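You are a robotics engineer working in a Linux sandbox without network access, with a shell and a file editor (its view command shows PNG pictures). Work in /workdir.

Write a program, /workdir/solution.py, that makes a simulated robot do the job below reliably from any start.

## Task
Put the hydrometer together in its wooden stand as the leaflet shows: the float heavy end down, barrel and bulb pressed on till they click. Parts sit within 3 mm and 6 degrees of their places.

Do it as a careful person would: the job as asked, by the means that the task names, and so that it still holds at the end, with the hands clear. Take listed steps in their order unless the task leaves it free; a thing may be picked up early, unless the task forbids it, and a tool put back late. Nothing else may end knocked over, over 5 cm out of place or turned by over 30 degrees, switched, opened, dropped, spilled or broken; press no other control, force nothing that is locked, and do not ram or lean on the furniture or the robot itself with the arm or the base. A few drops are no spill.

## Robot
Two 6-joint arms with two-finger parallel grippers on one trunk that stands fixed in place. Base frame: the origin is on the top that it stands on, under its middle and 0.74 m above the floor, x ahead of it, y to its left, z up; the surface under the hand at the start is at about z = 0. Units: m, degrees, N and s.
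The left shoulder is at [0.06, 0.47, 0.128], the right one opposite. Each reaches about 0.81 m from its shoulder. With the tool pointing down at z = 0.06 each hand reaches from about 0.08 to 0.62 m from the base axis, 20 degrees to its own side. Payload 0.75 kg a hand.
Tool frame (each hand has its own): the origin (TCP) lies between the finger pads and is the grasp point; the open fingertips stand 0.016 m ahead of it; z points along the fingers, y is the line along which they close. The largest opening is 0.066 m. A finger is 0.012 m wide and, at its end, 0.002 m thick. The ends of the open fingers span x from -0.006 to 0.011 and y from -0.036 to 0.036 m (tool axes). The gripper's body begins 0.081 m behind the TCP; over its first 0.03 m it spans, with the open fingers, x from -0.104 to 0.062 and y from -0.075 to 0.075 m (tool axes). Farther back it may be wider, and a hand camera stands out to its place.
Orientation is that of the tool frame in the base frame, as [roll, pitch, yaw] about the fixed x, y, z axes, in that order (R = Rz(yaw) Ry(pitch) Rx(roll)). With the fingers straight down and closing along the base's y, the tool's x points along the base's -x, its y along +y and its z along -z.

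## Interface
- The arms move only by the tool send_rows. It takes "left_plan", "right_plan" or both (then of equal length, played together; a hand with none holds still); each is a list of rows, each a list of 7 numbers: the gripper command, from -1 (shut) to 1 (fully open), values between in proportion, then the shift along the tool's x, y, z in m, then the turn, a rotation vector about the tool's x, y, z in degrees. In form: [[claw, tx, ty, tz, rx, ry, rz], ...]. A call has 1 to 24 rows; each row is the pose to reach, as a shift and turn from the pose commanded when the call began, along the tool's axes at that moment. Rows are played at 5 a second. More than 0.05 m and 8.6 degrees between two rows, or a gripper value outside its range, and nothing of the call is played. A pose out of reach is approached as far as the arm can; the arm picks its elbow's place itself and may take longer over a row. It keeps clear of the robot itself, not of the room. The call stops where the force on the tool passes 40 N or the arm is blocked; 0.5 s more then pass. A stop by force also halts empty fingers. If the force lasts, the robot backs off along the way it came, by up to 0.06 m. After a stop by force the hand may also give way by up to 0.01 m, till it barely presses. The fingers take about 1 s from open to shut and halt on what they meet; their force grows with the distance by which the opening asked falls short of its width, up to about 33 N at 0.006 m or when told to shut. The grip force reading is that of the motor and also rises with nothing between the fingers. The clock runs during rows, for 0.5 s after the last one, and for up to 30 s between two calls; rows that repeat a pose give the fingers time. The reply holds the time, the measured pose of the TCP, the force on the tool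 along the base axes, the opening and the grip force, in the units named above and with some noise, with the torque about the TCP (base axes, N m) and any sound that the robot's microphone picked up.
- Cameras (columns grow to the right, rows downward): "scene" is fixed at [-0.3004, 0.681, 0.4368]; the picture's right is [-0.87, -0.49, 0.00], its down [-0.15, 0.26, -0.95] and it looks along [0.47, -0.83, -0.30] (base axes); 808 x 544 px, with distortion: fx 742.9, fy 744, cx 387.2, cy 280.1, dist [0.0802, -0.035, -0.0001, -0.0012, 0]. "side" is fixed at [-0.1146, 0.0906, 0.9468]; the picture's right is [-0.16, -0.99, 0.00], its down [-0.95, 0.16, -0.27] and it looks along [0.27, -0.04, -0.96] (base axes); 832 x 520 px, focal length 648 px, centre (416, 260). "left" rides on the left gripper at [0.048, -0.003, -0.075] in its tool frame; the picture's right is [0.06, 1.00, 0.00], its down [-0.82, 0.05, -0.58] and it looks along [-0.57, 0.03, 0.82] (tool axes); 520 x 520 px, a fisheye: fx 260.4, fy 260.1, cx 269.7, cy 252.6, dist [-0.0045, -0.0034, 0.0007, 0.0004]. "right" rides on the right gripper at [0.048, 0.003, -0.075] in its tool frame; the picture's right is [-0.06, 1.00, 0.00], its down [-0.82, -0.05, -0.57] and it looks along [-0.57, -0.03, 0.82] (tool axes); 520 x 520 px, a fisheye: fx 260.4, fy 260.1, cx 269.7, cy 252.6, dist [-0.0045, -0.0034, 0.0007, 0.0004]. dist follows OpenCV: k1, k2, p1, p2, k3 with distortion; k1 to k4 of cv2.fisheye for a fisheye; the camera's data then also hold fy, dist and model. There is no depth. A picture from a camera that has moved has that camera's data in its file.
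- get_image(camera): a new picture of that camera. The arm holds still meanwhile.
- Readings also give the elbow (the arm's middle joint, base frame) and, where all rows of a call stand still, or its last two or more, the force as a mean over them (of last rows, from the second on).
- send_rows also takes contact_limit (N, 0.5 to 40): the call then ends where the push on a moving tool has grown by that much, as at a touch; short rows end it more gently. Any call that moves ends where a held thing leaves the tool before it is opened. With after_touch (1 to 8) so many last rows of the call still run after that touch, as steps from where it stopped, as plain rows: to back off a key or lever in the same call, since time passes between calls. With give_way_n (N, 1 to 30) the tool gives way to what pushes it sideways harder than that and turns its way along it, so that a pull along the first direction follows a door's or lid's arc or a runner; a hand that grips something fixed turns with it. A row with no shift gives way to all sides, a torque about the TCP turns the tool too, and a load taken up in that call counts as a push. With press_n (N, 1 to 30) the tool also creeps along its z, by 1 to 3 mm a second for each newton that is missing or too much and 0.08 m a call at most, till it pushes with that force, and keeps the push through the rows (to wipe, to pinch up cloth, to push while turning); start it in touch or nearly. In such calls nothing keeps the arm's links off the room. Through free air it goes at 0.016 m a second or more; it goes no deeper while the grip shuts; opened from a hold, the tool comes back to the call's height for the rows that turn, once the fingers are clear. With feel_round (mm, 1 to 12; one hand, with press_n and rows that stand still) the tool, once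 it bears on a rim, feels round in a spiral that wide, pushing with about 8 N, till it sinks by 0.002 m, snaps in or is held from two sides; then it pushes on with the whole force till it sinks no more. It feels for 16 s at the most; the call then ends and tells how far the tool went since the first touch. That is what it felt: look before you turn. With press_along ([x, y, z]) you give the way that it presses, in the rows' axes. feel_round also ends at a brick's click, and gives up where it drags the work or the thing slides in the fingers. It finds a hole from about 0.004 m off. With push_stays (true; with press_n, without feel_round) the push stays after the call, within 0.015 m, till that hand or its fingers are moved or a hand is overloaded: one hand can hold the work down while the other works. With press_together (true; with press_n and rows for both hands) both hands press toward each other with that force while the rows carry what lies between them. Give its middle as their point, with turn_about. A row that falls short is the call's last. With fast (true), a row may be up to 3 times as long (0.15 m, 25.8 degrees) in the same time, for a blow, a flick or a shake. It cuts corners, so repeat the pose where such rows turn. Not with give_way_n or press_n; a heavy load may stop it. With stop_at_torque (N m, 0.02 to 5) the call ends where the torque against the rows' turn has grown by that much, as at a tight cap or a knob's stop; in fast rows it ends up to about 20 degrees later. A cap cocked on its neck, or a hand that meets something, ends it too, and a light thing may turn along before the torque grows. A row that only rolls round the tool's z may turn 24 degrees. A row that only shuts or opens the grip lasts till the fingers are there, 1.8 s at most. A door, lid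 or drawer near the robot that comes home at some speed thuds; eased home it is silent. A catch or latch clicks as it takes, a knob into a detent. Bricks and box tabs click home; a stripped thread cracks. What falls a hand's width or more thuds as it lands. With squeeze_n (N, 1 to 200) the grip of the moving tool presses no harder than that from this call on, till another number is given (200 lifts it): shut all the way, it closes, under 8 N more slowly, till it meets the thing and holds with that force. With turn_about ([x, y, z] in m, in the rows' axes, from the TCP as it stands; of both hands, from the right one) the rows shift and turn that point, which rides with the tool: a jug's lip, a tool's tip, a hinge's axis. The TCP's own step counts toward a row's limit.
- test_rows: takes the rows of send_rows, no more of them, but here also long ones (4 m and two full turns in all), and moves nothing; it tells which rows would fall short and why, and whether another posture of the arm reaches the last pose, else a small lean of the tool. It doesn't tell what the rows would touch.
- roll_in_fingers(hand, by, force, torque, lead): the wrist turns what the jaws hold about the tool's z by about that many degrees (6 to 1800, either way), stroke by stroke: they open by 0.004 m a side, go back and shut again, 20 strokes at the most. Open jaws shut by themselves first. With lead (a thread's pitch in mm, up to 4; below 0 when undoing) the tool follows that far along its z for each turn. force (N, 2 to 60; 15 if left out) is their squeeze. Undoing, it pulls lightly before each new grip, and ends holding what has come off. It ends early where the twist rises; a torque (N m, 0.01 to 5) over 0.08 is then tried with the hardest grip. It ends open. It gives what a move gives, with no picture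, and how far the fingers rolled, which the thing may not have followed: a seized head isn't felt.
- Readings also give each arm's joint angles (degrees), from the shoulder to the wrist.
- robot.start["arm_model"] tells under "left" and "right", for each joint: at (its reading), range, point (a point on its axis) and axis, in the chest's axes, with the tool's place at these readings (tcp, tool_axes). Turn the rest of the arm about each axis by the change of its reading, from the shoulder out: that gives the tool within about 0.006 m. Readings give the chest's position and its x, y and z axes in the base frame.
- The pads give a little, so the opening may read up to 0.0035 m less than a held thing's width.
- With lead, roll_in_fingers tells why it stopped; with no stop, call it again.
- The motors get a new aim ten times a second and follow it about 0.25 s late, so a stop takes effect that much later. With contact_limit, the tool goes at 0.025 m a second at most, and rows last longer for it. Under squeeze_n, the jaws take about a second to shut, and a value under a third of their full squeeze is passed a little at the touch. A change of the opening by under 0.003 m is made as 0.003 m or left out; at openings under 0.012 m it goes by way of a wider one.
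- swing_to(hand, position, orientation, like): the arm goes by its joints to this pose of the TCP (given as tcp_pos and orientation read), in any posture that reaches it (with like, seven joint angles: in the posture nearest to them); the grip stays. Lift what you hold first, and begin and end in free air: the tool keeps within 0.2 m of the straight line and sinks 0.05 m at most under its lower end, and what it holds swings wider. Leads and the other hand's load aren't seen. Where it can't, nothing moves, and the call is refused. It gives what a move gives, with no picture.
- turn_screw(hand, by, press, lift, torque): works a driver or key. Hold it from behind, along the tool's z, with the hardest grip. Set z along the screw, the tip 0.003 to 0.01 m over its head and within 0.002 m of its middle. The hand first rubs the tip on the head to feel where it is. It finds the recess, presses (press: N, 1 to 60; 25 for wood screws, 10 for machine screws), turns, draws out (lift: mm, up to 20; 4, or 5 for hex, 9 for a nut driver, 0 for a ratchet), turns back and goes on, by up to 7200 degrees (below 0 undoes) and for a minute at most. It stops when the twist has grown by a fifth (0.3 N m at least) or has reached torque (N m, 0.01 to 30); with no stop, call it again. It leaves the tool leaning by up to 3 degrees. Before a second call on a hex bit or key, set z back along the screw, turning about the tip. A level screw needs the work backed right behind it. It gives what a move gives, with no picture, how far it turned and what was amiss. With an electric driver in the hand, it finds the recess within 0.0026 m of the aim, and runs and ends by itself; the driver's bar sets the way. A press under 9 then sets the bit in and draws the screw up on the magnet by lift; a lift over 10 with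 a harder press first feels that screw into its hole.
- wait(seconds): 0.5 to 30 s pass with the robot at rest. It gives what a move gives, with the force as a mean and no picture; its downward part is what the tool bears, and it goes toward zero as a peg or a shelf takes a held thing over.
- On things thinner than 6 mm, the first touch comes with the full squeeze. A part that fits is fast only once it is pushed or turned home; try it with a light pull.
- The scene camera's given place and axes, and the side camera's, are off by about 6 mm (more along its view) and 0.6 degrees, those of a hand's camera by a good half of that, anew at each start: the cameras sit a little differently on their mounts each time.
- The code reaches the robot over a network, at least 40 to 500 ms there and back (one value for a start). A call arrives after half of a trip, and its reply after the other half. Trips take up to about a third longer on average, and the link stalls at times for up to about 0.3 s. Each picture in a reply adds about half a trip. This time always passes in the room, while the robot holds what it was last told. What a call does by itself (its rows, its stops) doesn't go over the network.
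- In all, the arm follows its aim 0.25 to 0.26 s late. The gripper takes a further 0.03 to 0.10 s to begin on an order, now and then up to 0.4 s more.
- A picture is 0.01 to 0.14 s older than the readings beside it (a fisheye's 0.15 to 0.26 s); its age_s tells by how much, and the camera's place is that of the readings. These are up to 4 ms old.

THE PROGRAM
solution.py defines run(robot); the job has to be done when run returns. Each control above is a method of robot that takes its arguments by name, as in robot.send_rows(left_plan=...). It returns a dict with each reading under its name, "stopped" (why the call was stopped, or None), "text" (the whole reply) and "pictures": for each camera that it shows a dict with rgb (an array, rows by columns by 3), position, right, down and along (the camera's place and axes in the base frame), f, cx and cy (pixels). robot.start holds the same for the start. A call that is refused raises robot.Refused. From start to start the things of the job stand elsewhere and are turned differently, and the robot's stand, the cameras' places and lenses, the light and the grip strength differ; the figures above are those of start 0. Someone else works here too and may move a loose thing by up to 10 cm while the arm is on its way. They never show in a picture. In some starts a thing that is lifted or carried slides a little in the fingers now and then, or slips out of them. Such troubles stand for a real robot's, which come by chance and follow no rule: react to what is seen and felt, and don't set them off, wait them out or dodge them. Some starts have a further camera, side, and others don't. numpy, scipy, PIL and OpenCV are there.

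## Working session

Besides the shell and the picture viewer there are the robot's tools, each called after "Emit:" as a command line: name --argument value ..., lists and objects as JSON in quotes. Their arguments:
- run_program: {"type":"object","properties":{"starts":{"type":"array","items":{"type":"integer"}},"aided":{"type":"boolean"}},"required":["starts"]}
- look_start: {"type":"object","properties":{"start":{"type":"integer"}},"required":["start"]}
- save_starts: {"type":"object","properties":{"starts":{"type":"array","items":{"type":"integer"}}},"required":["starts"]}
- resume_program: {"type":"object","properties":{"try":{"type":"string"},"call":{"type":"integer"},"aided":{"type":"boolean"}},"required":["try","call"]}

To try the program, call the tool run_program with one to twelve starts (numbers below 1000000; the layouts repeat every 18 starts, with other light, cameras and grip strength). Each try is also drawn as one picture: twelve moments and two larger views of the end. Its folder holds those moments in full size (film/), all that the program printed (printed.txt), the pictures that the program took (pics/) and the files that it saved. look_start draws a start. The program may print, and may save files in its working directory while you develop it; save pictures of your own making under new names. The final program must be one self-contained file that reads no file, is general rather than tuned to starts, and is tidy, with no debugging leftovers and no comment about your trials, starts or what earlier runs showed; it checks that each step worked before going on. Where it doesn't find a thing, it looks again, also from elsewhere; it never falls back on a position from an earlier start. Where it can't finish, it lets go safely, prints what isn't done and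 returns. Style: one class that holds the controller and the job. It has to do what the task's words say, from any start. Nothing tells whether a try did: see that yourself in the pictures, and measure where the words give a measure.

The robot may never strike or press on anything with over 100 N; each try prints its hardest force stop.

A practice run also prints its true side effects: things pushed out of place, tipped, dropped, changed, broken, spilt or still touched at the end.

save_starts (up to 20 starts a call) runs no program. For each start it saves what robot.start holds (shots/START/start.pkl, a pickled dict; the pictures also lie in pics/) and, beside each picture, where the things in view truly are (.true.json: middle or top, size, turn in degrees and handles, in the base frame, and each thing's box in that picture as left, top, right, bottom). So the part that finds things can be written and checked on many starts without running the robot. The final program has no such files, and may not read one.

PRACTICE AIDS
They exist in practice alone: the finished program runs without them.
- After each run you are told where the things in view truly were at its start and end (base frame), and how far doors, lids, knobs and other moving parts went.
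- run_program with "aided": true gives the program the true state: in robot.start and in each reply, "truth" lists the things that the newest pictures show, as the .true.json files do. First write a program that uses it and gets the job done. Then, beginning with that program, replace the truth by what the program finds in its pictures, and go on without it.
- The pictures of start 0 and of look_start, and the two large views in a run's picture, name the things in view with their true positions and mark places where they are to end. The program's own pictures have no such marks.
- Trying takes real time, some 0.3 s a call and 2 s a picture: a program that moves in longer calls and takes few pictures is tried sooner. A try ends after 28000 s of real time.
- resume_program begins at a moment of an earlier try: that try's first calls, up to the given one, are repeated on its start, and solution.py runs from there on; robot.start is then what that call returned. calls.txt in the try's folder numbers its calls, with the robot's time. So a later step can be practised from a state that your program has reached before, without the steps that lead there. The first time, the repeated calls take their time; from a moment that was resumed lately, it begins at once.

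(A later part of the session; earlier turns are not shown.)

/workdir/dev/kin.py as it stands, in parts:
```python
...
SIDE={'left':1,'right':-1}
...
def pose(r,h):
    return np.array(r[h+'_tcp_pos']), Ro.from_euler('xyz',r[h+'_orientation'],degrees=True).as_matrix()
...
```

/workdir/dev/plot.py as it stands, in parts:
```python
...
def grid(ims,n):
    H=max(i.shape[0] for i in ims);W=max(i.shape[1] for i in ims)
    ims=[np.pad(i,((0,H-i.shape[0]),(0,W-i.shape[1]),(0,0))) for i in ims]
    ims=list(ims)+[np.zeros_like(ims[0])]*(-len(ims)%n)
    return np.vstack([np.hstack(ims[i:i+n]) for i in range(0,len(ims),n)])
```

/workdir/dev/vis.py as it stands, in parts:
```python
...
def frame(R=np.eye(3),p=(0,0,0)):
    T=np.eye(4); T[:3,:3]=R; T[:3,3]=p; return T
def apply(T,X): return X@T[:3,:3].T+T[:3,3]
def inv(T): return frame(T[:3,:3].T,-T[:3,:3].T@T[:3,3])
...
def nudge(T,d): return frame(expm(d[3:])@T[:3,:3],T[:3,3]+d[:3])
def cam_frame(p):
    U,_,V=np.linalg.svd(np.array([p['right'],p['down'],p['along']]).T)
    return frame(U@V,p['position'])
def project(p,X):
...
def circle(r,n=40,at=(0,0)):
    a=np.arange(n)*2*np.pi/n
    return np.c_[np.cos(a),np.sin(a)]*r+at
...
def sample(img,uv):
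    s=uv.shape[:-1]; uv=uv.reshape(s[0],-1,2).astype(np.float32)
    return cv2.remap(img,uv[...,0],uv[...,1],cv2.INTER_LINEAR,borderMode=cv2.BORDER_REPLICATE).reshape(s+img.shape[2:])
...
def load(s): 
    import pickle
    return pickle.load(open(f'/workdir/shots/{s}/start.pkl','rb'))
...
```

```bash
cd /workdir/dev; cat vis.py fit2.py
```

```text
import numpy as np, cv2
from types import SimpleNamespace as NS
from kin import rx,ry,rz,Ro

def frame(R=np.eye(3),p=(0,0,0)):
    T=np.eye(4); T[:3,:3]=R; T[:3,3]=p; return T
def apply(T,X): return X@T[:3,:3].T+T[:3,3]
def inv(T): return frame(T[:3,:3].T,-T[:3,:3].T@T[:3,3])
def expm(w): return cv2.Rodrigues(np.asarray(w,float))[0]
def logm(R): return Ro.from_matrix(R).as_rotvec()
def nudge(T,d): return frame(expm(d[3:])@T[:3,:3],T[:3,3]+d[:3])
def cam_frame(p):
    U,_,V=np.linalg.svd(np.array([p['right'],p['down'],p['along']]).T)
    return frame(U@V,p['position'])
def project(p,X):
    k=p.get('dist',np.zeros(5)); x,y,z=X[...,0],X[...,1],X[...,2]
    if p.get('model')=='fisheye':
        r=np.hypot(x,y)+1e-12; t=np.arctan2(r,z); t2=np.minimum(t*t,2.)
        s=t*(1+t2*(k[0]+t2*(k[1]+t2*(k[2]+t2*k[3]))))/r
        u,v=x*s,y*s
    else:
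        z=np.maximum(z,.02); x,y=x/z,y/z; r2=np.minimum(x*x+y*y,1.)
        s=1+r2*(k[0]+r2*(k[1]+r2*k[4]))
        u=x*s+2*k[2]*x*y+k[3]*(r2+2*x*x); v=y*s+k[2]*(r2+2*y*y)+2*k[3]*x*y
    return np.stack([p['f']*u+p['cx'],p.get('fy',p['f'])*v+p['cy']],-1)+PIX
PIX=np.zeros(2)
def unproject(p,uv):
    uv=np.asarray(uv,float); f=np.array([p['f'],p.get('fy',p['f'])]); m=(uv-[p['cx'],p['cy']])/f
    for _ in range(5):
        if p.get('model')=='fisheye':
            t=np.linalg.norm(m,axis=-1,keepdims=True)+1e-12
            d=np.concatenate([m/t*np.sin(t),np.cos(t)],-1)
        else: d=np.concatenate([m,np.ones_like(m[...,:1])],-1)
        m=m+(uv-project(p,d))/f
    return d/np.linalg.norm(d,axis=-1,keepdims=True)

MAT=['none','wood','white','dark','red','yellow','blue','glass','green']
M={n:i for i,n in enumerate(MAT)}
def circle(r,n=40,at=(0,0)):
    a=np.arange(n)*2*np.pi/n
    return np.c_[np.cos(a),np.sin(a)]*r+at
def polygon(c,per):
    c=np.array(c,float)
    return np.concatenate([a+(b-a)*np.arange(per)[:,None]/per for a,b in zip(c,np.roll(c,-1,0))])
def rect(w,d,at=(0,0)): return polygon([(w/2,-d/2),(w/2,d/2),(-w/2,d/2),(-w/2,-d/2)],10)+at
def loft(*rings):
    """rings: (outline, z, material of the band up to the next ring), in mm; bottom outside -> top -> inside."""
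    V=np.array([np.c_[o,np.full(len(o),z)] for o,z,m in rings])/1000
    return NS(V=V,mat=np.array([M[m] for o,z,m in rings[:-1]]))
def lathe(prof,at=(0,0)): return loft(*[(circle(max(r,1e-3),at=at),z,m) for r,z,m in prof])
def box(w,d,z0,z1,m,at=(0,0),hole=0):
    o=rect(w,d,at); c=circle(max(hole,1e-3),at=at); c=np.roll(c,5,0)
    rings=[(o,z0,m),(o,z1,m),(c,z1,'dark')]
    if hole: rings.append((circle(1e-3,at=at),z1-.01,'dark'))
    return loft(*rings)

def faces(shape,T,eye):
    V=apply(T,shape.V); W=np.roll(V,-1,1)
    c=(V[:-1]+V[1:]+W[:-1]+W[1:])/4
    n=np.cross(W[:-1]-V[1:],W[1:]-V[:-1])
    return V,W,c,(n*(eye-c)).sum(-1)>0

def render(pic,C,items,size):
    """items: (id, shapes, T). label = id*16+material"""
    Ci=inv(C); jobs=[]
    for i,shapes,T in items:
        for s in shapes:
            V,W,c,front=faces(s,T,C[:3,3])
            a=project(pic,apply(Ci,V)); b=np.roll(a,-1,1)
            quads=np.round(np.stack([a[:-1],b[:-1],b[1:],a[1:]],2)*16).astype(np.int32)
            for k,m in enumerate(s.mat):
                if m and front[k].any(): jobs.append((abs(c[k,front[k],2].mean()-C[2,3]),i*16+int(m),quads[k,front[k]]))
    lab=np.zeros(size,np.uint8)
    for _,l,q in sorted(jobs,key=lambda j:-j[0]): cv2.fillPoly(lab,list(q),l,shift=4)
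    return lab

def outline(pic,C,shapes,T,spacing=3.):
    """points (body frame) on silhouettes and paint borders, image normals, material inside, weight"""
    Ci=inv(C); Ti=inv(T); out=[]
    for s in shapes:
        V,W,c,front=faces(s,T,C[:3,3]); mat=np.broadcast_to(s.mat[:,None],front.shape)
        pad=lambda a:np.concatenate([a[:1]*0,a,a[:1]*0])
        f,m,cc=pad(front)>0,pad(mat),pad(c)
        differ=(f[:-1]!=f[1:])|(m[:-1]!=m[1:])
        for sel,A,B,ce,mm in ((differ&f[:-1],V,W,cc[:-1],m[:-1]),(differ&f[1:],V,W,cc[1:],m[1:]),
                              (front&~np.roll(front,1,1),V[:-1],V[1:],c,mat),(front&~np.roll(front,-1,1),W[:-1],W[1:],c,mat)):
            sel=sel&(mm>0)
            out.append((A[sel],B[sel],ce[sel],mm[sel]))
    A,B,c,m=[np.concatenate(x) for x in zip(*out)]
    a,b=project(pic,apply(Ci,A)),project(pic,apply(Ci,B))
    L=np.linalg.norm(b-a,axis=1); n=np.where(L>.05,np.clip(np.ceil(L/spacing),1,12),0).astype(int)
    i=np.repeat(np.arange(len(n)),n); t=((np.arange(len(i))-np.repeat(np.cumsum(n)-n,n)+.5)/n[i])[:,None]
    X=A[i]+(B-A)[i]*t
    u=project(pic,apply(Ci,X)); d=project(pic,apply(Ci,X+(B-A)[i]*.01))-u
    N=d[:,::-1]*[1,-1]/(np.linalg.norm(d,axis=1,keepdims=True)+1e-12)
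    inner=project(pic,apply(Ci,X+(c[i]-X)*.01))-u
    N*=-np.sign((inner*N).sum(1))[:,None]
    return apply(Ti,X),u,N,m[i],np.minimum(L[i]/n[i]/spacing,1)

def sample(img,uv):
    s=uv.shape[:-1]; uv=uv.reshape(s[0],-1,2).astype(np.float32)
    return cv2.remap(img,uv[...,0],uv[...,1],cv2.INTER_LINEAR,borderMode=cv2.BORDER_REPLICATE).reshape(s+img.shape[2:])
def label_at(lab,uv):
    k=np.round(uv).astype(int); ok=(k>=2).all(-1)&(k[...,0]<lab.shape[1]-2)&(k[...,1]<lab.shape[0]-2)
    return np.where(ok,lab[np.clip(k[...,1],0,lab.shape[0]-1),np.clip(k[...,0],0,lab.shape[1]-1)],255)
def load(s): 
    import pickle
    return pickle.load(open(f'/workdir/shots/{s}/start.pkl','rb'))
def truth(s):
    import json,glob
    return {t['name']:t for f in glob.glob(f'/workdir/shots/{s}/pics/*.true.json') for t in json.load(open(f))['things']}
def overlay(pic,C,items,z=3,crop=None,col=(255,0,255)):
    im=cv2.resize(np.ascontiguousarray(pic['rgb'][:,:,::-1]),None,fx=z,fy=z,interpolation=cv2.INTER_CUBIC); U=[]
    for i,shapes,T in items:
        X,u,N,m,w=outline(pic,C,shapes,T); U.append(u)
        for p in u: cv2.circle(im,tuple(int(x) for x in np.round(((p+.5)*z-.5)*16)),12,col,-1,shift=4)
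    if crop:
        U=np.concatenate(U); c=(U.min(0)+U.max(0))/2*z
        im=cv2.getRectSubPix(im,crop,tuple(map(float,np.round(c))))
    return im

TABLE=np.array([103.,120.,106.])
def table_colour(rgb):
    a=cv2.blur(rgb,(7,7))[::4,::4].reshape(-1,3).astype(float)
    a=a[a.min(1)>45]; L=np.log(a); u,v=L[:,0]-L[:,1],L[:,2]-L[:,1]
    k=np.where((np.abs(u+.08)<.22)&(np.abs(v+.2)<.2),-u-v,-1)
    top=np.percentile(k,97)
    return np.median(a[k>top-.1],0)
def balance(rgb): return (rgb*(TABLE/table_colour(rgb))).astype(np.float32)
FEATURE={'wood':(1,-1,0),'white':(.5,-1,.5),'dark':(-.2,-.4,-.2),'red':(1,-1,0),'yellow':(.6,0,-.6),'blue':(-.7,-.3,1),'glass':(0,-1,1),'green':(-.5,1,-.5)}
FEAT=np.array([(0,0,0)]+[FEATURE[m] for m in MAT[1:]],np.float32)
def classes(img):
    a=cv2.GaussianBlur(img,(0,0),.9)+1; L=np.log(a); u,v=L[...,0]-L[...,1],L[...,2]-L[...,1]
    lab=np.zeros(u.shape,np.uint8)
    lab[(u+v<-.14)&(u<-.04)&(v>-.3)]=M['green']
    lab[(u+v>=-.14)&(u>-.09)&(u<.12)&(v<.1)&(a[...,1]>85)]=M['white']
    lab[(u>.14)&(v<-.22)]=M['wood']
    lab[(u>.05)&(v<-.4-.7*u)]=M['yellow']
    lab[(u>.55)&(v>-.4)]=M['red']
    lab[(v>.15)&(u<-.1)]=M['blue']
    lab[a.max(-1)<52]=M['dark']
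    return lab
def search(img,u,N,m,reach):
    s=np.arange(-reach-2,reach+2.01,.5)
    tang=N[:,::-1]*[1,-1]
    P=u[:,None,None]+N[:,None,None]*s[:,None,None]+tang[:,None,None]*np.array([-1,0,1.])[:,None]
    f=(sample(img,P).mean(2)*FEAT[m][:,None]).sum(-1)
    g=(f[:,:-4]+f[:,1:-3]-f[:,3:-1]-f[:,4:])/2; s=s[2:-2]
    peak=(g[:,1:-1]>=g[:,:-2])&(g[:,1:-1]>g[:,2:])
    k=np.argmax(peak*np.minimum(g[:,1:-1],25+.1*g[:,1:-1])*np.exp(-.5*(s[1:-1]/reach)**2),1)+1; i=np.arange(len(k))
    a,b,c=g[i,k-1],g[i,k],g[i,k+1]
    return s[k]+.25*(a-c)/np.minimum(a-2*b+c,-1e-6)*peak[i,k-1],b*peak[i,k-1]
def measure(pic,img,C,lab,hidden,i,shapes,T,reach):
    X,u,N,m,w=outline(pic,C,shapes,T)
    own=i*16+m
    ok=(label_at(lab,u-N*1.2)==own)&(label_at(lab,u+N*1.5)!=own)&(label_at(hidden,u)==0)&(label_at(lab,u+N*2)%16!=m)
    X,u,N,m,w=X[ok],u[ok],N[ok],m[ok],w[ok]
    if not len(X): return None
    d,g=search(img,u,N,m,reach)
    ok=g>4
    return NS(X=X[ok],u=(u+N*d[:,None])[ok],N=N[ok],w=(w*np.clip(g/15,0,1))[ok],m=m[ok],total=w.sum(),d=d[ok],g=g[ok])
from fit1 import *
np.set_printoptions(precision=2,suppress=True,linewidth=200)
names=['stand','short','long']
def jac_pose(p,C,Xw,N):
    Xc=apply(inv(C),Xw); u=project(p,Xc)
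    g=np.stack([((project(p,Xc+e)-u)*N).sum(1)/1e-5 for e in np.eye(3)*1e-5],1)@C[:3,:3].T
    return u,g
def refine(v,it,reaches=(10,6,4,3,2,2)):
    p=v['pic']; C=v['C']
    for reach in reaches:
        lab=render(p,C,it,v['hid'].shape)
        ms=[(measure(p,v['img'],C,lab,v['hid'],i,s,T,reach),T) for i,s,T in it]
        ms=[(m,T) for m,T in ms if m]
        Xw=np.concatenate([apply(T,m.X) for m,T in ms]);U=np.concatenate([m.u for m,T in ms]);N=np.concatenate([m.N for m,T in ms]);w=np.concatenate([m.w for m,T in ms])
        for k in range(4):
            u,g=jac_pose(p,C,Xw,N); r=((u-U)*N).sum(1); J=-np.c_[g,np.cross(Xw-C[:3,3],g)]
            W=w/(1+(r/(reach*.25))**2)
            H=J.T@(J*W[:,None])
            C=nudge(C,-np.linalg.solve(H+np.diag([1e5]*3+[1e3]*3),J.T@(W*r)))
    v['C']=C; v['rms']=np.median(np.abs(r)); v['cov']=np.linalg.inv(H)*.25; v['n']=W.sum()
if __name__=='__main__':
  d=dict(d0); runs=[]
  import os
  if os.path.exists('/tmp/runs.pkl'): runs=pickle.load(open('/tmp/runs.pkl','rb'))
  else:
    q=load(6)['pictures']['side'];C=cam_frame(q)
    def on(uv,z):
        r=C[:3,:3]@unproject(q,uv); return C[:3,3]+r*(z-C[2,3])/r[2]
    c=on((449,229),.04); e=on((490,226),.008)-on((418,207),.008); print(c,e)
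    runs=[run('008_start0',[.1685,.026,np.radians(-91)]),run('008_start6',[c[0],c[1],np.arctan2(e[1],e[0])])]
    pickle.dump(runs,open('/tmp/runs.pkl','wb'))
  runs[1]=([v for v in runs[1][0] if v['cam']!='right'],runs[1][1])
  for rnd in range(4):
    S=shapes(d); obs=[]
    for ri,(P,B) in enumerate(runs):
        it=[(i+1,S[n],flat(*B[n])) for i,n in enumerate(names)]
        for v in P: refine(v,it,(10,6,4,3,2,2) if rnd==0 else (3,2))
        print(np.array([v['rms'] for v in P]))
    # linearised joint step over dims and body poses, cameras eliminated
    keys=list(d); n=len(keys)+18; H=np.eye(n)*1e-3; b=np.zeros(n)
    for ri,(P,B) in enumerate(runs):
        it=[(i+1,S[n_],flat(*B[n_])) for i,n_ in enumerate(names)]
        for v in P:
            if v['rms']>.45: continue
            p,C=v['pic'],v['C']; lab=render(p,C,it,v['hid'].shape); rows=[]
            for i,s,T in it:
                m=measure(p,v['img'],C,lab,v['hid'],i,s,T,2)
                if not m or not len(m.X): continue
                Xw=apply(T,m.X); u,g=jac_pose(p,C,Xw,m.N); r=((u-m.u)*m.N).sum(1)
                A=np.zeros((len(r),n)); o=len(keys)+ri*9+(i-1)*3
                A[:,o:o+2]=g[:,:2]/1000; A[:,o+2]=np.cross(Xw-T[:3,3],g)[:,2]/100
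                from scipy.spatial import cKDTree
                V0=np.concatenate([x.V.reshape(-1,3) for x in s]); dist,idx=cKDTree(V0).query(m.X,2); wt=1/(dist+1e-6); wt/=wt.sum(1,keepdims=True)
                for k,key in enumerate(keys):
                    V1=np.concatenate([x.V.reshape(-1,3) for x in shapes({**d,key:d[key]+1})[names[i-1]]]) if (key,i,rnd) not in globals().setdefault('cache',{}) else cache[key,i,rnd]
                    cache[key,i,rnd]=V1
                    A[:,k]=((((V1-V0)[idx]*wt[...,None]).sum(1)@T[:3,:3].T)*g).sum(1)
                rows.append(np.c_[-g,-np.cross(Xw-C[:3,3],g),A,r]*np.sqrt(m.w/(1+(r/.5)**2))[:,None])
            Z=np.concatenate(rows); G=Z.T@Z; G=G[6:,6:]-G[6:,:6]@np.linalg.solve(G[:6,:6],G[:6,6:])
            H+=G[:-1,:-1]; b+=G[:-1,-1]
        for k in range(3,9): H[len(keys)+ri*9+k,len(keys)+ri*9+k]+=1
    x=-np.linalg.solve(H,b)
    for k,key in enumerate(keys): d[key]+=x[k]
    for ri,(P,B) in enumerate(runs):
        for i,n_ in enumerate(names): B[n_]=B[n_]+x[len(keys)+ri*9+i*3:][:3]/[1000,1000,100]
        print({k:v*[1000,1000,57.3] for k,v in B.items()})
    print({k:round(float(v),2) for k,v in d.items()})
  pickle.dump((runs,d),open('/tmp/fit2.pkl','wb'))
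  P,B=runs[0]; S=shapes(d); it=[(i+1,S[n],flat(*B[n])) for i,n in enumerate(names)]
  cv2.imwrite('/workdir/v/a.png',grid([overlay(P[i]['pic'],P[i]['C'],it,z=2)[:900,200:900] for i in (3,24)],3))
```

View /workdir/start0/pics/000_scene.png

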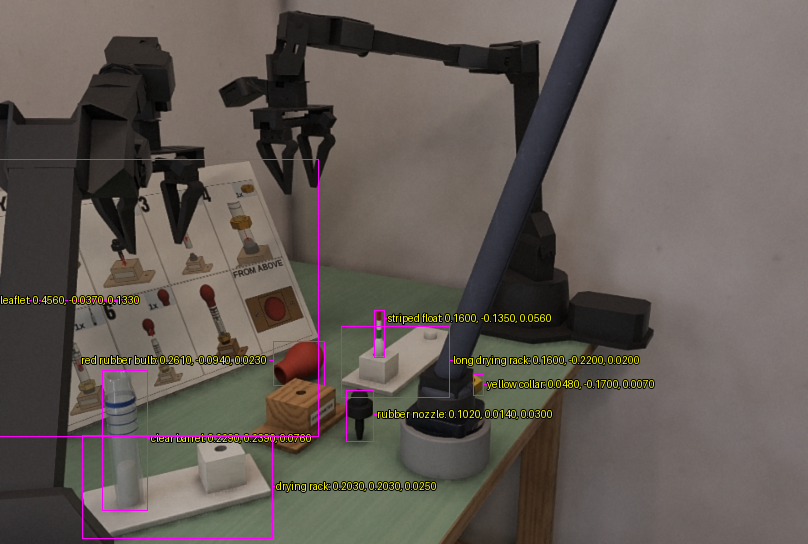

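View /workdir/start0/pics/000_side.png

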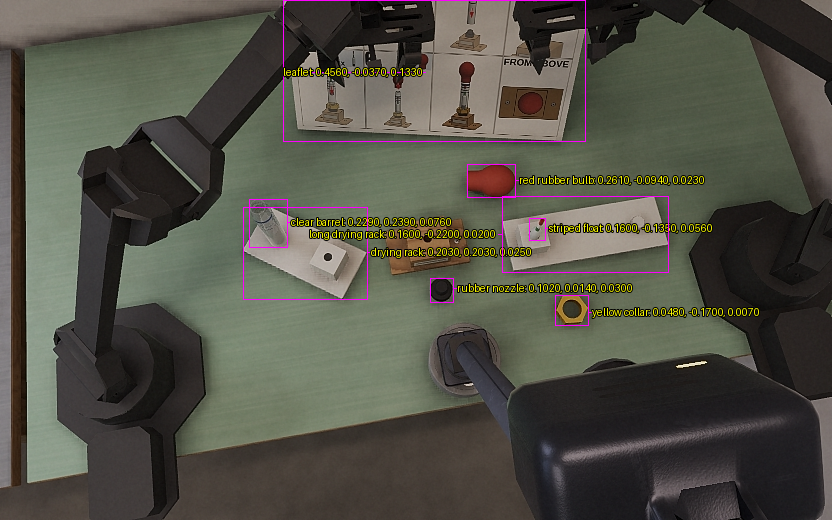

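View /workdir/start0/pics/000_left.png

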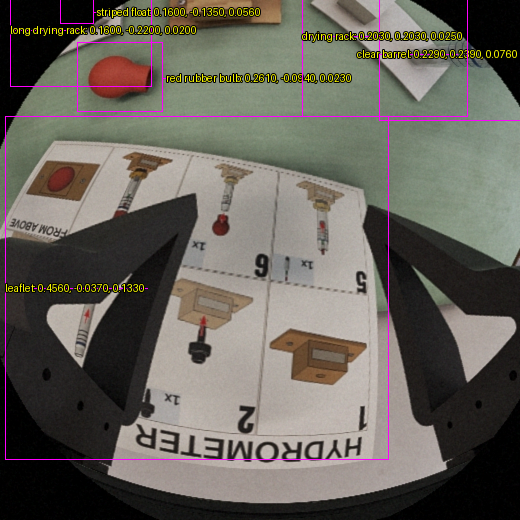

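```bash
cd /workdir/dev; cat fit1.py; ls ../shots/0 ../shots/0/pics; cat ../shots/0/pics/000_side.true.json | head -120; ls ../runs/008_start0 ../pics; cat ../runs/008_start0/calls.txt | head -20
```

```text
from vis import *
from kin import *
import pickle,sys
from scipy.optimize import least_squares,minimize
from plot import *
d0=dict(sw=120,sd=70,sz=8,bw=60,bd=56,bz=40,bh=5.5, rx=45,rw=40,rz=50,rh=6, lx=-85,lw=42,lz=40)
def shapes(d):
    return dict(stand=[box(d['sw'],d['sd'],0,d['sz'],'wood'),box(d['bw'],d['bd'],d['sz'],d['bz'],'wood',hole=d['bh'])],
      short=[box(170,80,0,8,'white'),box(d['rw'],d['rw'],8,d['rz'],'white',at=(d['rx'],0),hole=d['rh'])],
      long=[box(240,80,0,8,'white'),box(d['lw'],d['lw'],8,d['lz'],'white',at=(d['lx'],0))])
def hidden(p,img):
    h=np.zeros(img.shape[:2],np.uint8)
    dark=(cv2.blur(img,(3,3)).max(-1)<62).astype(np.uint8)
    dark=cv2.morphologyEx(dark,cv2.MORPH_OPEN,np.ones((3,3)))
    n,l,st,_=cv2.connectedComponentsWithStats(dark)
    return cv2.dilate(((st[:,4]>1500)[l]&(dark>0)).astype(np.uint8),np.ones((9,9)))
def flat(x,y,a): return frame(rz(a),[x,y,0])
def coarse(p,cl,C,items):
    lab=render(p,C,items,cl.shape); m=lab%16
    pts=np.argwhere(m>0)[::7]; want=m[pts[:,0],pts[:,1]]
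    ring=np.argwhere((cv2.dilate(m,np.ones((11,11)))>0)&(m==0))[::5]
    rays=unproject(p,np.r_[pts,ring][:,::-1]); want=np.r_[want,np.full(len(ring),M['green'])]
    best=np.zeros(3)
    for step,n in ((1.5,5),(.5,3)):
        g=np.stack(np.meshgrid(*[np.arange(-n,n+1)*np.radians(step)]*3),-1).reshape(-1,3)+best
        sc=[(label_at(cl,project(p,rays@R))==want).mean() for R in Ro.from_rotvec(g).as_matrix()]
        best=g[np.argmax(sc)]
    return C@frame(expm(best)),max(sc)
def run(name,stand0):
    P=[p for p in pickle.load(open(f'/workdir/runs/{name}/pics.pkl','rb')) if p['tag'] in('far','stand','')]
    th={t['name']:t for p in P for t in p['truth']}
    B={n:np.r_[th[k]['centre'][:2],np.radians(th[k]['yaw'])] for n,k in (('short','drying rack'),('long','long drying rack'))}
    B['stand']=np.array(stand0); names=['stand','short','long']; d=dict(d0)
    items=lambda:[(i+1,S[n],flat(*B[n])) for i,n in enumerate(names)]
    S=shapes(d)
    for v in P:
        v['img']=balance(v['pic']['rgb']); v['hid']=hidden(v['pic'],v['img'])
        v['C'],v['sc']=coarse(v['pic'],classes(v['img']),cam_frame(v['pic']),items())
    return P,B
if __name__=='__main__':
    P,B=run('008_start0',[.1685,.026,np.radians(-91)])
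    pickle.dump((P,B),open('/tmp/fit0.pkl','wb'))
    print(np.round([v['sc'] for v in P],2))
    S=shapes(d0); it=[(i+1,S[n],flat(*B[n])) for i,n in enumerate(['stand','short','long'])]
    pal=np.array([(90,0,90),(30,100,170),(255,255,255),(0,0,0),(0,0,255),(0,255,255),(255,0,0),(0,0,0),(0,150,0)],np.uint8)
    cv2.imwrite('/workdir/v/a.png',grid([overlay(P[i]['pic'],P[i]['C'],it,z=1) for i in (3,24,30)]+[pal[classes(P[i]['img'])] for i in (3,24,30)],3))
../shots/0:
pics
start.pkl

../shots/0/pics:
000_left.json
000_left.png
000_left.true.json
000_right.json
000_right.png
000_right.true.json
000_scene.json
000_scene.png
000_scene.true.json
000_side.json
000_side.png
000_side.true.json
{"time_s": 0.0, "things": [{"name": "rubber nozzle", "centre": [0.102, 0.014, 0.03], "size": [0.032, 0.032, 0.059], "yaw": 128.0, "tilt": 0, "foot_top_z": [0.0, 0.059], "box": [430, 278, 453, 302]}, {"name": "yellow collar", "centre": [0.048, -0.17, 0.007], "size": [0.042, 0.042, 0.014], "yaw": 114.0, "tilt": 0, "foot_top_z": [0.0, 0.014], "box": [555, 295, 588, 325]}, {"name": "striped float", "centre": [0.16, -0.135, 0.056], "size": [0.014, 0.014, 0.095], "yaw": -90.0, "tilt": 0, "foot_top_z": [0.008, 0.103], "box": [529, 218, 545, 240]}, {"name": "clear barrel", "centre": [0.229, 0.239, 0.076], "size": [0.027, 0.027, 0.135], "yaw": -126.0, "tilt": 0, "foot_top_z": [0.008, 0.143], "box": [249, 199, 287, 247]}, {"name": "red rubber bulb", "centre": [0.261, -0.094, 0.023], "size": [0.05, 0.05, 0.072], "yaw": 74.0, "tilt": 78, "foot_top_z": [-0.009, 0.055], "box": [467, 164, 515, 197]}, {"name": "leaflet", "centre": [0.456, -0.037, 0.133], "size": [0.42, 0.193, 0.265], "yaw": -103.0, "tilt": 0, "foot_top_z": [0.0, 0.265], "box": [283, 0, 585, 141]}, {"name": "drying rack", "centre": [0.203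, 0.203, 0.025], "size": [0.17, 0.08, 0.05], "yaw": -126.0, "tilt": 0, "foot_top_z": [0.0, 0.05], "box": [243, 207, 367, 299]}, {"name": "long drying rack", "centre": [0.16, -0.22, 0.02], "size": [0.24, 0.08, 0.04], "yaw": -90.0, "tilt": 0, "foot_top_z": [0.0, 0.04], "box": [502, 196, 668, 272]}]}../pics:

../runs/008_start0:
calls.txt
film
film.png
log.pkl
pics
pics.pkl
printed.txt
solution.py
1 3.5 s send_rows
2 3.8 s get_image
3 4.1 s get_image
4 7.4 s send_rows
5 10.3 s send_rows
6 10.5 s get_image
7 12.4 s send_rows
8 12.7 s get_image
9 15.0 s send_rows
10 15.2 s get_image
11 18.5 s send_rows
12 22.3 s send_rows
13 22.5 s get_image
14 26.3 s send_rows
15 30.2 s send_rows
16 30.5 s get_image
17 35.3 s send_rows
18 35.6 s get_image
19 39.1 s send_rows
20 39.3 s get_image
```

```bash
cd /workdir/dev; cat > /tmp/t.py <<'E'
import sys; sys.path.insert(0,'/workdir/dev')
from vis import *; from plot import *; import pickle
P=pickle.load(open('/workdir/runs/008_start0/pics.pkl','rb'))
print([(i,p['cam'],p['tag']) for i,p in enumerate(P) if p['tag'] not in ('far',)])
Q=[p for p in P if p['tag'].startswith('claw') and p['cam']=='left']
print([p['r']['left_width'] for p in Q])
g=lambda a:(255*(a[:,:,::-1]/255.)**.55).astype(np.uint8)
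cv2.imwrite('/workdir/v/a.png',grid([g(p['pic']['rgb']) for p in Q],3))
print({k:v for k,v in Q[0]['pic'].items() if k!='rgb'})
E
python /tmp/t.py
```

```text
[(0, 'scene', ''), (1, 'side', ''), (24, 'left', 'stand'), (25, 'left', 'stand'), (26, 'left', 'clear barrel'), (27, 'left', 'clear barrel'), (28, 'left', 'clear barrel'), (29, 'left', 'claw'), (30, 'left', 'claw'), (31, 'left', 'claw'), (32, 'left', 'claw'), (33, 'left', 'claw'), (34, 'left', 'claw'), (35, 'right', 'other'), (36, 'scene', 'hand'), (37, 'side', 'hand'), (60, 'right', 'stand'), (61, 'right', 'stand'), (62, 'right', 'yellow collar'), (63, 'right', 'yellow collar'), (64, 'right', 'yellow collar'), (65, 'right', 'striped float'), (66, 'right', 'striped float'), (67, 'right', 'striped float'), (68, 'right', 'red rubber bulb'), (69, 'right', 'red rubber bulb'), (70, 'right', 'red rubber bulb'), (71, 'right', 'claw'), (72, 'right', 'claw'), (73, 'right', 'claw'), (74, 'right', 'claw'), (75, 'right', 'claw'), (76, 'right', 'claw'), (77, 'left', 'other'), (78, 'scene', 'hand'), (79, 'side', 'hand')]
[0.066, 0.053, 0.0401, 0.0259, 0.013, 0.0]
{'position': array([0.3263, 0.0592, 0.2948]), 'right': array([0.9996, 0.0258, 0.0042]), 'down': array([ 0.0185, -0.814 ,  0.5805]), 'along': array([ 0.0184, -0.5802, -0.8142]), 'f': 260.4, 'cx': 269.7, 'cy': 252.6, 'fy': 260.1, 'dist': array([-0.0045, -0.0034,  0.0007,  0.0004]), 'model': 'fisheye', 'age_s': 0.213}
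```

View /workdir/v/a.png

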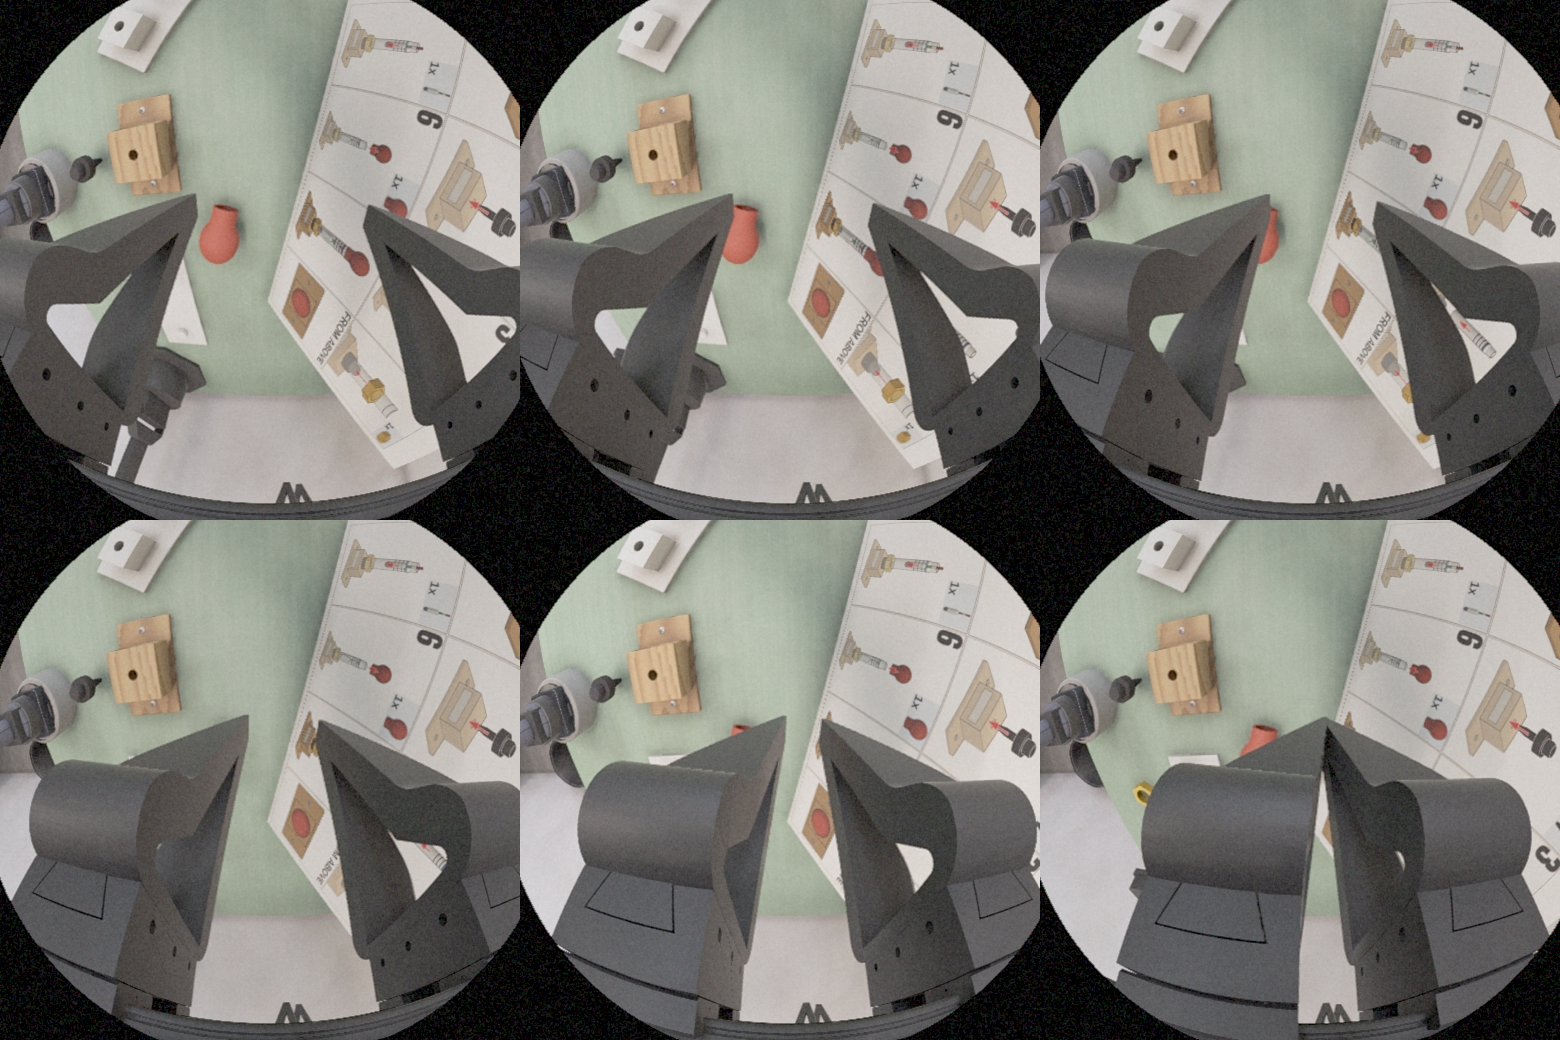

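```bash
cd /workdir/dev; cat > /tmp/t.py <<'E'
import sys; sys.path.insert(0,'/workdir/dev')
from vis import *; from plot import *; import pickle
P=pickle.load(open('/workdir/runs/008_start0/pics.pkl','rb'))
g=lambda a:(255*(a[:,:,::-1]/255.)**.55).astype(np.uint8)
ims=[cv2.resize(g(P[i]['pic']['rgb'])[170:290,150:410],None,fx=3,fy=3,interpolation=cv2.INTER_CUBIC) for i in (29,32,71,74)]
cv2.imwrite('/workdir/v/a.png',grid(ims,2))
E
python /tmp/t.py
```

```text
(no output)
```

View /workdir/v/a.png

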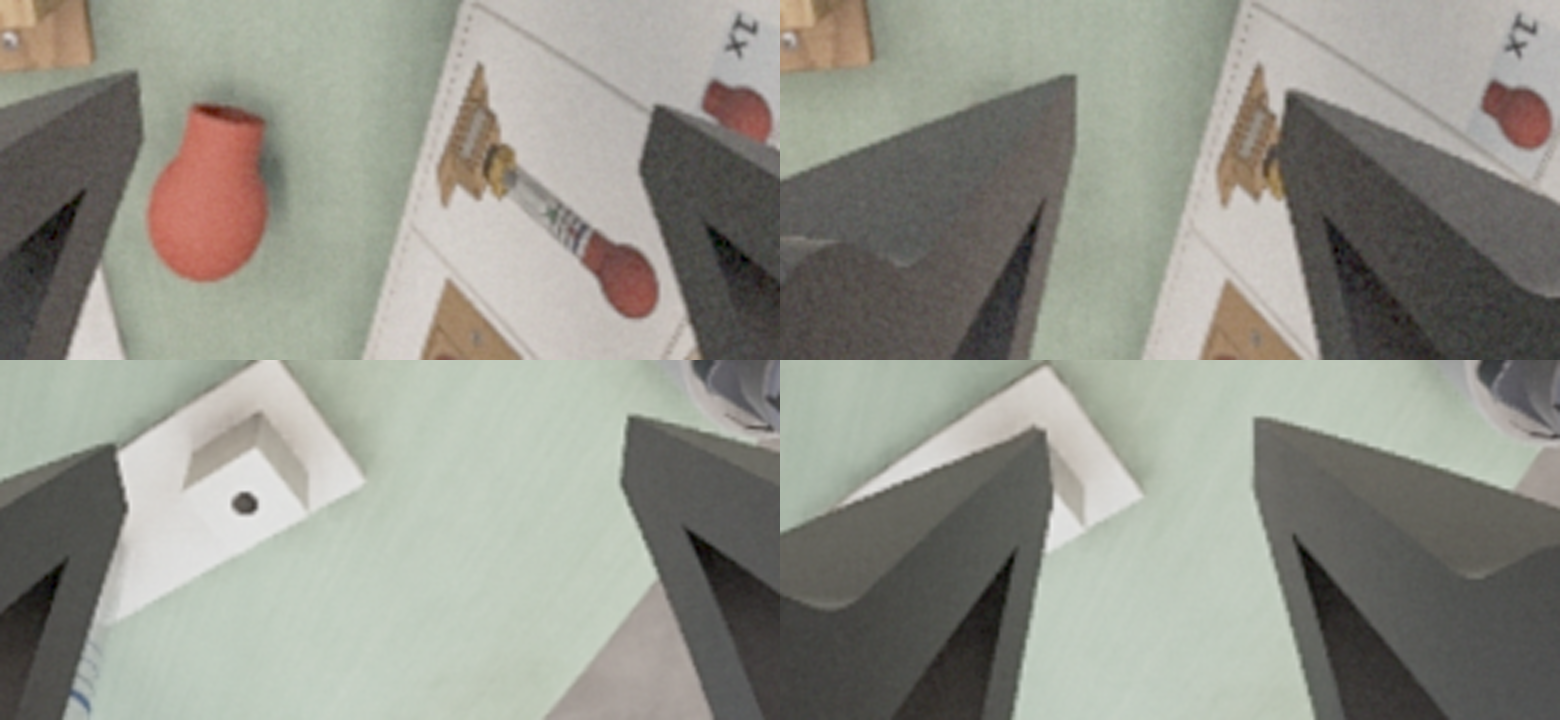

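```bash
cd /workdir/dev; cat > fing.py <<'E'
from vis import *; from kin import *; from plot import *; import pickle
from scipy.optimize import least_squares
np.set_printoptions(precision=2,suppress=True,linewidth=200)
P=pickle.load(open('/workdir/runs/008_start0/pics.pkl','rb'))
def mount(pic,r,h):
    p,R=pose(r,h); return inv(frame(R,p))@cam_frame(pic)
V=[]
for p in P:
    if p['tag']=='claw' and p['r'][p['cam']+'_width']>.02: V.append(NS(pic=p['pic'],w=p['r'][p['cam']+'_width'],h=p['cam'],g=(0,p['cam']),Mo=mount(p['pic'],p['r'],p['cam'])))
for s in list(range(1,36))+[500,501]:
    r=load(s)
    for h in SIDE: V.append(NS(pic=r['pictures'][h],w=r[h+'_width'],h=h,g=(s,h),Mo=mount(r['pictures'][h],r,h)))
for h in SIDE:
    A=np.array([v.Mo for v in V if v.h==h]); print(h,A.mean(0)[:3]*[1,1,1,1000],A.std(0)[:3]*1000,sep='\n')
    np.set_printoptions(precision=5);print(A.mean(0)[:3]);np.set_printoptions(precision=2)
print([v.w for v in V][-10:])
def tri(obs):
    def f(X): return np.concatenate([project(V[i].pic,apply(inv(V[i].Mo),np.array([X[0],s*(X[1]+V[i].w/2),X[2]])))-u for i,s,u in obs])
    r=least_squares(f,[0,0,0.]); return r.x*1000,np.abs(r.fun).max()
z=lambda x,y:np.array([(x+.5)/3-.5+150,(y+.5)/3-.5+170])
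print('A',tri([(0,-1,z(137,72)),(0,1,z(655,105)),(3,-1,z(1076-780,75)),(3,1,z(1287-780,90))]))
print('B',tri([(0,-1,z(143,137)),(0,1,z(640,172)),(3,-1,z(1076-780,140)),(3,1,z(1280-780,155))]))
print('in',tri([(0,-1,(130,412)),(0,1,(416,420)),(3,-1,(208,432)),(3,1,(354,440))]))
print('out',tri([(0,-1,(50,247)),(3,-1,(130,246))]))
pickle.dump(V,open('/tmp/fingV.pkl','wb'))
E
python fing.py
```

```text
left
[[  0.06  -0.82  -0.57  47.97]
 [  1.     0.05   0.03  -2.98]
 [ -0.    -0.58   0.82 -74.85]]
[[1.11 0.52 0.75 0.47]
 [0.07 1.19 0.92 0.41]
 [1.03 0.74 0.52 0.23]]
[[ 0.05992 -0.81643 -0.57432  0.04797]
 [ 0.9982   0.04897  0.03453 -0.00298]
 [-0.00006 -0.57536  0.8179  -0.07485]]
right
[[ -0.06  -0.82  -0.57  47.94]
 [  1.    -0.05  -0.03   2.87]
 [ -0.    -0.58   0.82 -75.16]]
[[1.13 0.62 0.89 0.57]
 [0.07 1.21 1.   0.56]
 [1.09 0.89 0.63 0.16]]
[[-0.05971 -0.81663 -0.57407  0.04794]
 [ 0.99821 -0.04899 -0.03414  0.00287]
 [-0.00024 -0.57508  0.8181  -0.07516]]
[0.066, 0.066, 0.0659, 0.0659, 0.0661, 0.0661, 0.0659, 0.0659, 0.0659, 0.0659]
A (array([14.68, -2.3 ,  4.95]), np.float64(12.11667408228027))
B (array([ 6.42, -2.27,  4.69]), np.float64(12.63072333610802))
in (array([-11.09,   2.36, -59.77]), np.float64(15.680815432165105))
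out (array([ 24.93,  12.3 , -42.6 ]), np.float64(2.6045006314940053))
```

```bash
cd /workdir/dev; cat > fing2.py <<'E'
from vis import *; from kin import *; from plot import *; import pickle
from scipy.optimize import least_squares
np.set_printoptions(precision=2,suppress=True,linewidth=200)
V=pickle.load(open('/tmp/fingV.pkl','rb'))
def MOUNT(h):
    s=SIDE[h]; return cam_frame(dict(right=[.0598*s,.9982,0],down=[-.8165,.049*s,-.5752],along=[-.5742,.0343*s,.818],position=[.048,-.003*s,-.075]))
z=lambda x,y:np.array([(x+.5)/3-.5+150,(y+.5)/3-.5+170])
obs=[[(0,-1,z(137,72)),(0,1,z(655,105)),(3,-1,z(1076-780,75)),(3,1,z(1287-780,90))],[(0,-1,z(143,137)),(0,1,z(640,172)),(3,-1,z(1076-780,140)),(3,1,z(1280-780,155))],
 [(0,-1,(130,412)),(0,1,(416,420)),(3,-1,(208,432)),(3,1,(354,440))]]
def f(x):
    r=[]
    for k,o in enumerate(obs):
        X=x[3*k:3*k+3]
        r+=[project(V[i].pic,apply(inv(nudge(MOUNT('left'),np.r_[0,x[9],0,x[10:13]])),np.array([X[0],s*(X[1]+V[i].w/2),X[2]])))-u for i,s,u in o]
    return np.r_[np.concatenate(r),x[10:13]*100]
r=least_squares(f,np.r_[.01,0,.01,0,0,.01,0,0,-.05,0,0,0,0]); print(r.x*1000,r.fun)
E
python fing2.py
```

```text
[ 10.45   0.44  15.18   1.49   0.28  14.15 -15.83   4.47 -58.84  -3.52  15.64  -0.    -6.3 ] [ 1.02 -0.99  0.22  0.69  0.09  0.08  0.76  0.38  0.21 -0.67  0.39 -0.82 -0.37  0.84 -0.48  0.58  0.03  4.19  2.46  2.28 -1.53 -0.13 -2.79 -6.22  1.56 -0.   -0.63]
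```

```bash
cd /workdir/dev; cat > fing3.py <<'E'
from vis import *; from kin import *; from plot import *; import pickle
np.set_printoptions(precision=2,suppress=True,linewidth=200)
V=pickle.load(open('/tmp/fingV.pkl','rb'))
def MOUNT(h):
    s=SIDE[h]; return cam_frame(dict(right=[.0598*s,.9982,0],down=[-.8165,.049*s,-.5752],along=[-.5742,.0343*s,.818],position=[.048,-.003*s,-.075]))
F=np.array([[20,22,-25],[10.5,2.4,15.2],[10.45,.44,15.18],[1.49,.28,14.15],[-11,3.4,-39]])/1000
T=[np.linspace(.1,.97,30),np.array([.4,.6]),np.linspace(.15,.85,10),np.linspace(.03,1,40)]
def pts(F,v,d):
    Ci=inv(nudge(MOUNT(v.h),d)); U=[];N=[]
    for s in (-1,1):
        G=F*[1,s,1]+[0,s*v.w/2,0]
        for a,b,t in zip(G,G[1:],T):
            X=a+(b-a)*t[:,None]; u=project(v.pic,apply(Ci,X)); e=project(v.pic,apply(Ci,X+(b-a)*.01))-u
            U.append(u);N.append(s*e[:,::-1]*[-1,1]/np.linalg.norm(e,axis=1,keepdims=True))
    return np.concatenate(U),np.concatenate(N)
G=sorted({v.g for v in V}); D={g:np.zeros(6) for g in G}
for v in V: v.img=v.pic['rgb'].astype(np.float32)
def find(v,u,N,reach):
    s=np.arange(-reach-2,reach+2.01,.5); tang=N[:,::-1]*[1,-1]
    P=u[:,None,None]+N[:,None,None]*s[:,None,None]+tang[:,None,None]*np.array([-1,0,1.])[:,None]
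    f=-sample(v.img,P).mean((2,3))
    g=(f[:,:-4]+f[:,1:-3]-f[:,3:-1]-f[:,4:])/2; s=s[2:-2]
    g2=g*(-f[:,:-4]<75)
    k=np.argmax(g2[:,1:-1],1)+1;i=np.arange(len(k)); a,b,c=g[i,k-1],g[i,k],g[i,k+1]
    return s[k]+np.clip(.25*(a-c)/np.minimum(a-2*b+c,-1e-6),-.5,.5),g2[i,k]
for it,reach in enumerate((22,16,10,6,4,3,2,2,2)):
    H=np.eye(15)/.01**2; b=np.zeros(15); keep={}; res=[]
    for k in (2,14): H[k,k]+=1e12
    for g in G:
        Z=[]
        for v in V:
            if v.g!=g: continue
            u,N=pts(F,v,D[g]); d,s=find(v,u,N,reach)
            J=[((pts(F,v,D[g]+e)[0]-u)*N).sum(1)/1e-5 for e in np.eye(6)*1e-5]+[((pts(F+e.reshape(5,3),v,D[g])[0]-u)*N).sum(1)/1e-5 for e in np.eye(15)*1e-5]
            w=(s>12)/(1+(d/(reach*.4))**2); res.append(d[s>12]); v.d=np.where(s>12,d,np.nan)
            Z.append(np.c_[np.array(J).T,-d]*np.sqrt(w)[:,None]/1.)
        Z=np.concatenate(Z); A=Z.T@Z; pr=1/np.array([.0035]*3+[.006]*3)**2
        A[:6,:6]+=np.diag(pr); A[:6,-1]+=pr*D[g]; A[-1,:6]=A[:6,-1]
        keep[g]=A; S=A[6:,6:]-A[6:,:6]@np.linalg.solve(A[:6,:6],A[:6,6:]); H+=S[:-1,:-1]; b+=S[:-1,-1]
    x=-np.linalg.solve(H,b)*(it>1); F=F+x.reshape(5,3)
    for g in G: A=keep[g]; D[g]=D[g]-np.linalg.solve(A[:6,:6],A[:6,6:]@np.r_[x,1])
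    print(reach,np.median(np.abs(np.concatenate(res))),(F*1000).ravel())
for h in SIDE:
    A=np.array([D[g] for g in G if g[1]==h])*[1000,1000,1000,57.3,57.3,57.3]; print(h,A.mean(0),A.std(0),np.abs(A).max(0))
print(np.nanmedian([v.d for v in V],0))
print({g:D[g]*1000 for g in G if g[0] in (0,6)})
ims=[]
for v in [V[i] for i in (0,3,8,9,10,11)]:
    im=cv2.resize(np.ascontiguousarray(v.pic['rgb'][:,:,::-1]),None,fx=1,fy=1)
    for p in pts(F,v,D[v.g])[0]: cv2.circle(im,tuple(int(x*16) for x in p),12,(255,0,255),-1,shift=4)
    ims.append(im[150:420])
cv2.imwrite('/workdir/v/a.png',grid(ims,3))
E
time python fing3.py
```

```text
22 7.374504141509533 [ 20.    22.   -25.    10.5    2.4   15.2   10.45   0.44  15.18   1.49   0.28  14.15 -11.     3.4  -39.  ]
16 0.6884499192237854 [ 20.    22.   -25.    10.5    2.4   15.2   10.45   0.44  15.18   1.49   0.28  14.15 -11.     3.4  -39.  ]
10 0.33138053119182587 [ 16.5   21.08 -25.     6.98   2.71  19.85   8.46   0.02  16.43  -1.55   0.12  16.67 -19.81   4.87 -39.  ]
6 0.15362156927585602 [ 16.49  20.36 -25.     7.13   2.69  19.41   8.35   0.12  16.4   -1.56   0.09  16.41 -20.73   5.22 -39.  ]
4 0.08531362563371658 [ 16.57  19.86 -25.     7.58   2.34  18.18   8.34   0.14  16.34  -1.51   0.04  16.17 -21.01   5.35 -39.  ]
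3 0.0777837410569191 [ 16.56  19.86 -25.     7.87   2.12  17.45   8.33   0.16  16.37  -1.48   0.03  16.1  -21.07   5.38 -39.  ]
2 0.0749535784125328 [ 16.61  19.67 -25.     7.88   2.13  17.39   8.33   0.17  16.37  -1.47   0.02  16.07 -21.09   5.39 -39.  ]
2 0.07339434325695038 [ 16.62  19.62 -25.     7.9    2.14  17.32   8.33   0.17  16.37  -1.47   0.01  16.06 -21.11   5.4  -39.  ]
2 0.07337147742509842 [ 16.62  19.6  -25.     7.91   2.12  17.27   8.33   0.17  16.36  -1.46   0.01  16.05 -21.12   5.41 -39.  ]
left [ 0.13 -0.39  0.16 -0.2  -0.01 -0.11] [2.84 2.24 3.18 0.16 0.19 0.22] [6.42 5.49 8.62 0.54 0.45 0.64]
right [-0.13 -0.3  -0.16  0.03  0.01  0.11] [2.78 2.01 3.84 0.18 0.2  0.18] [7.48 4.41 8.2  0.5  0.43 0.51]
[-0.01 -0.01 -0.02 -0.01 -0.   -0.    0.   -0.    0.   -0.   -0.01  0.   -0.   -0.01 -0.01 -0.    0.01  0.01  0.    0.01  0.01  0.01  0.    0.02  0.    0.01  0.02 -0.    0.01 -0.02  0.01  0.01 -0.01
  0.    0.01 -0.01 -0.   -0.05 -0.04  0.01 -0.   -0.   -0.02 -0.04 -0.03 -0.02 -0.02 -0.02 -0.03 -0.01 -0.02 -0.   -0.02 -0.01 -0.01 -0.02 -0.01 -0.01 -0.   -0.01  0.02  0.   -0.   -0.01 -0.02  0.01
  0.02  0.01  0.    0.03  0.01  0.03  0.03  0.    0.01  0.02 -0.01  0.03 -0.01  0.03 -0.    0.01  0.   -0.    0.   -0.01 -0.    0.    0.01  0.    0.02 -0.    0.    0.   -0.   -0.01 -0.01 -0.01  0.01
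 -0.   -0.01 -0.01 -0.01 -0.01 -0.   -0.02 -0.02 -0.01  0.   -0.04 -0.04 -0.08 -0.04 -0.02 -0.01 -0.    0.01  0.   -0.    0.01 -0.01  0.02 -0.   -0.01  0.01  0.03  0.02  0.02  0.02 -0.02 -0.01 -0.02
 -0.01  0.01 -0.01  0.    0.02  0.01 -0.01  0.   -0.01 -0.    0.01 -0.    0.01  0.01 -0.   -0.01 -0.02 -0.02 -0.04 -0.02 -0.03 -0.02 -0.02 -0.03 -0.02 -0.02 -0.04 -0.02 -0.02 -0.02 -0.04 -0.01]
{(0, 'left'): array([-2.76, -4.71,  1.83, -1.55,  2.45, -2.13]), (0, 'right'): array([-4.31, -1.7 , -0.39,  2.19,  4.63,  0.62]), (6, 'left'): array([ -1.84,   1.13,   1.87,   0.02,  -0.23, -11.1 ]), (6, 'right'): array([ 1.08, -1.08, -5.57,  0.08,  1.58, -3.09])}
real	0m16.180s
user	0m15.872s
sys	0m0.442s
```

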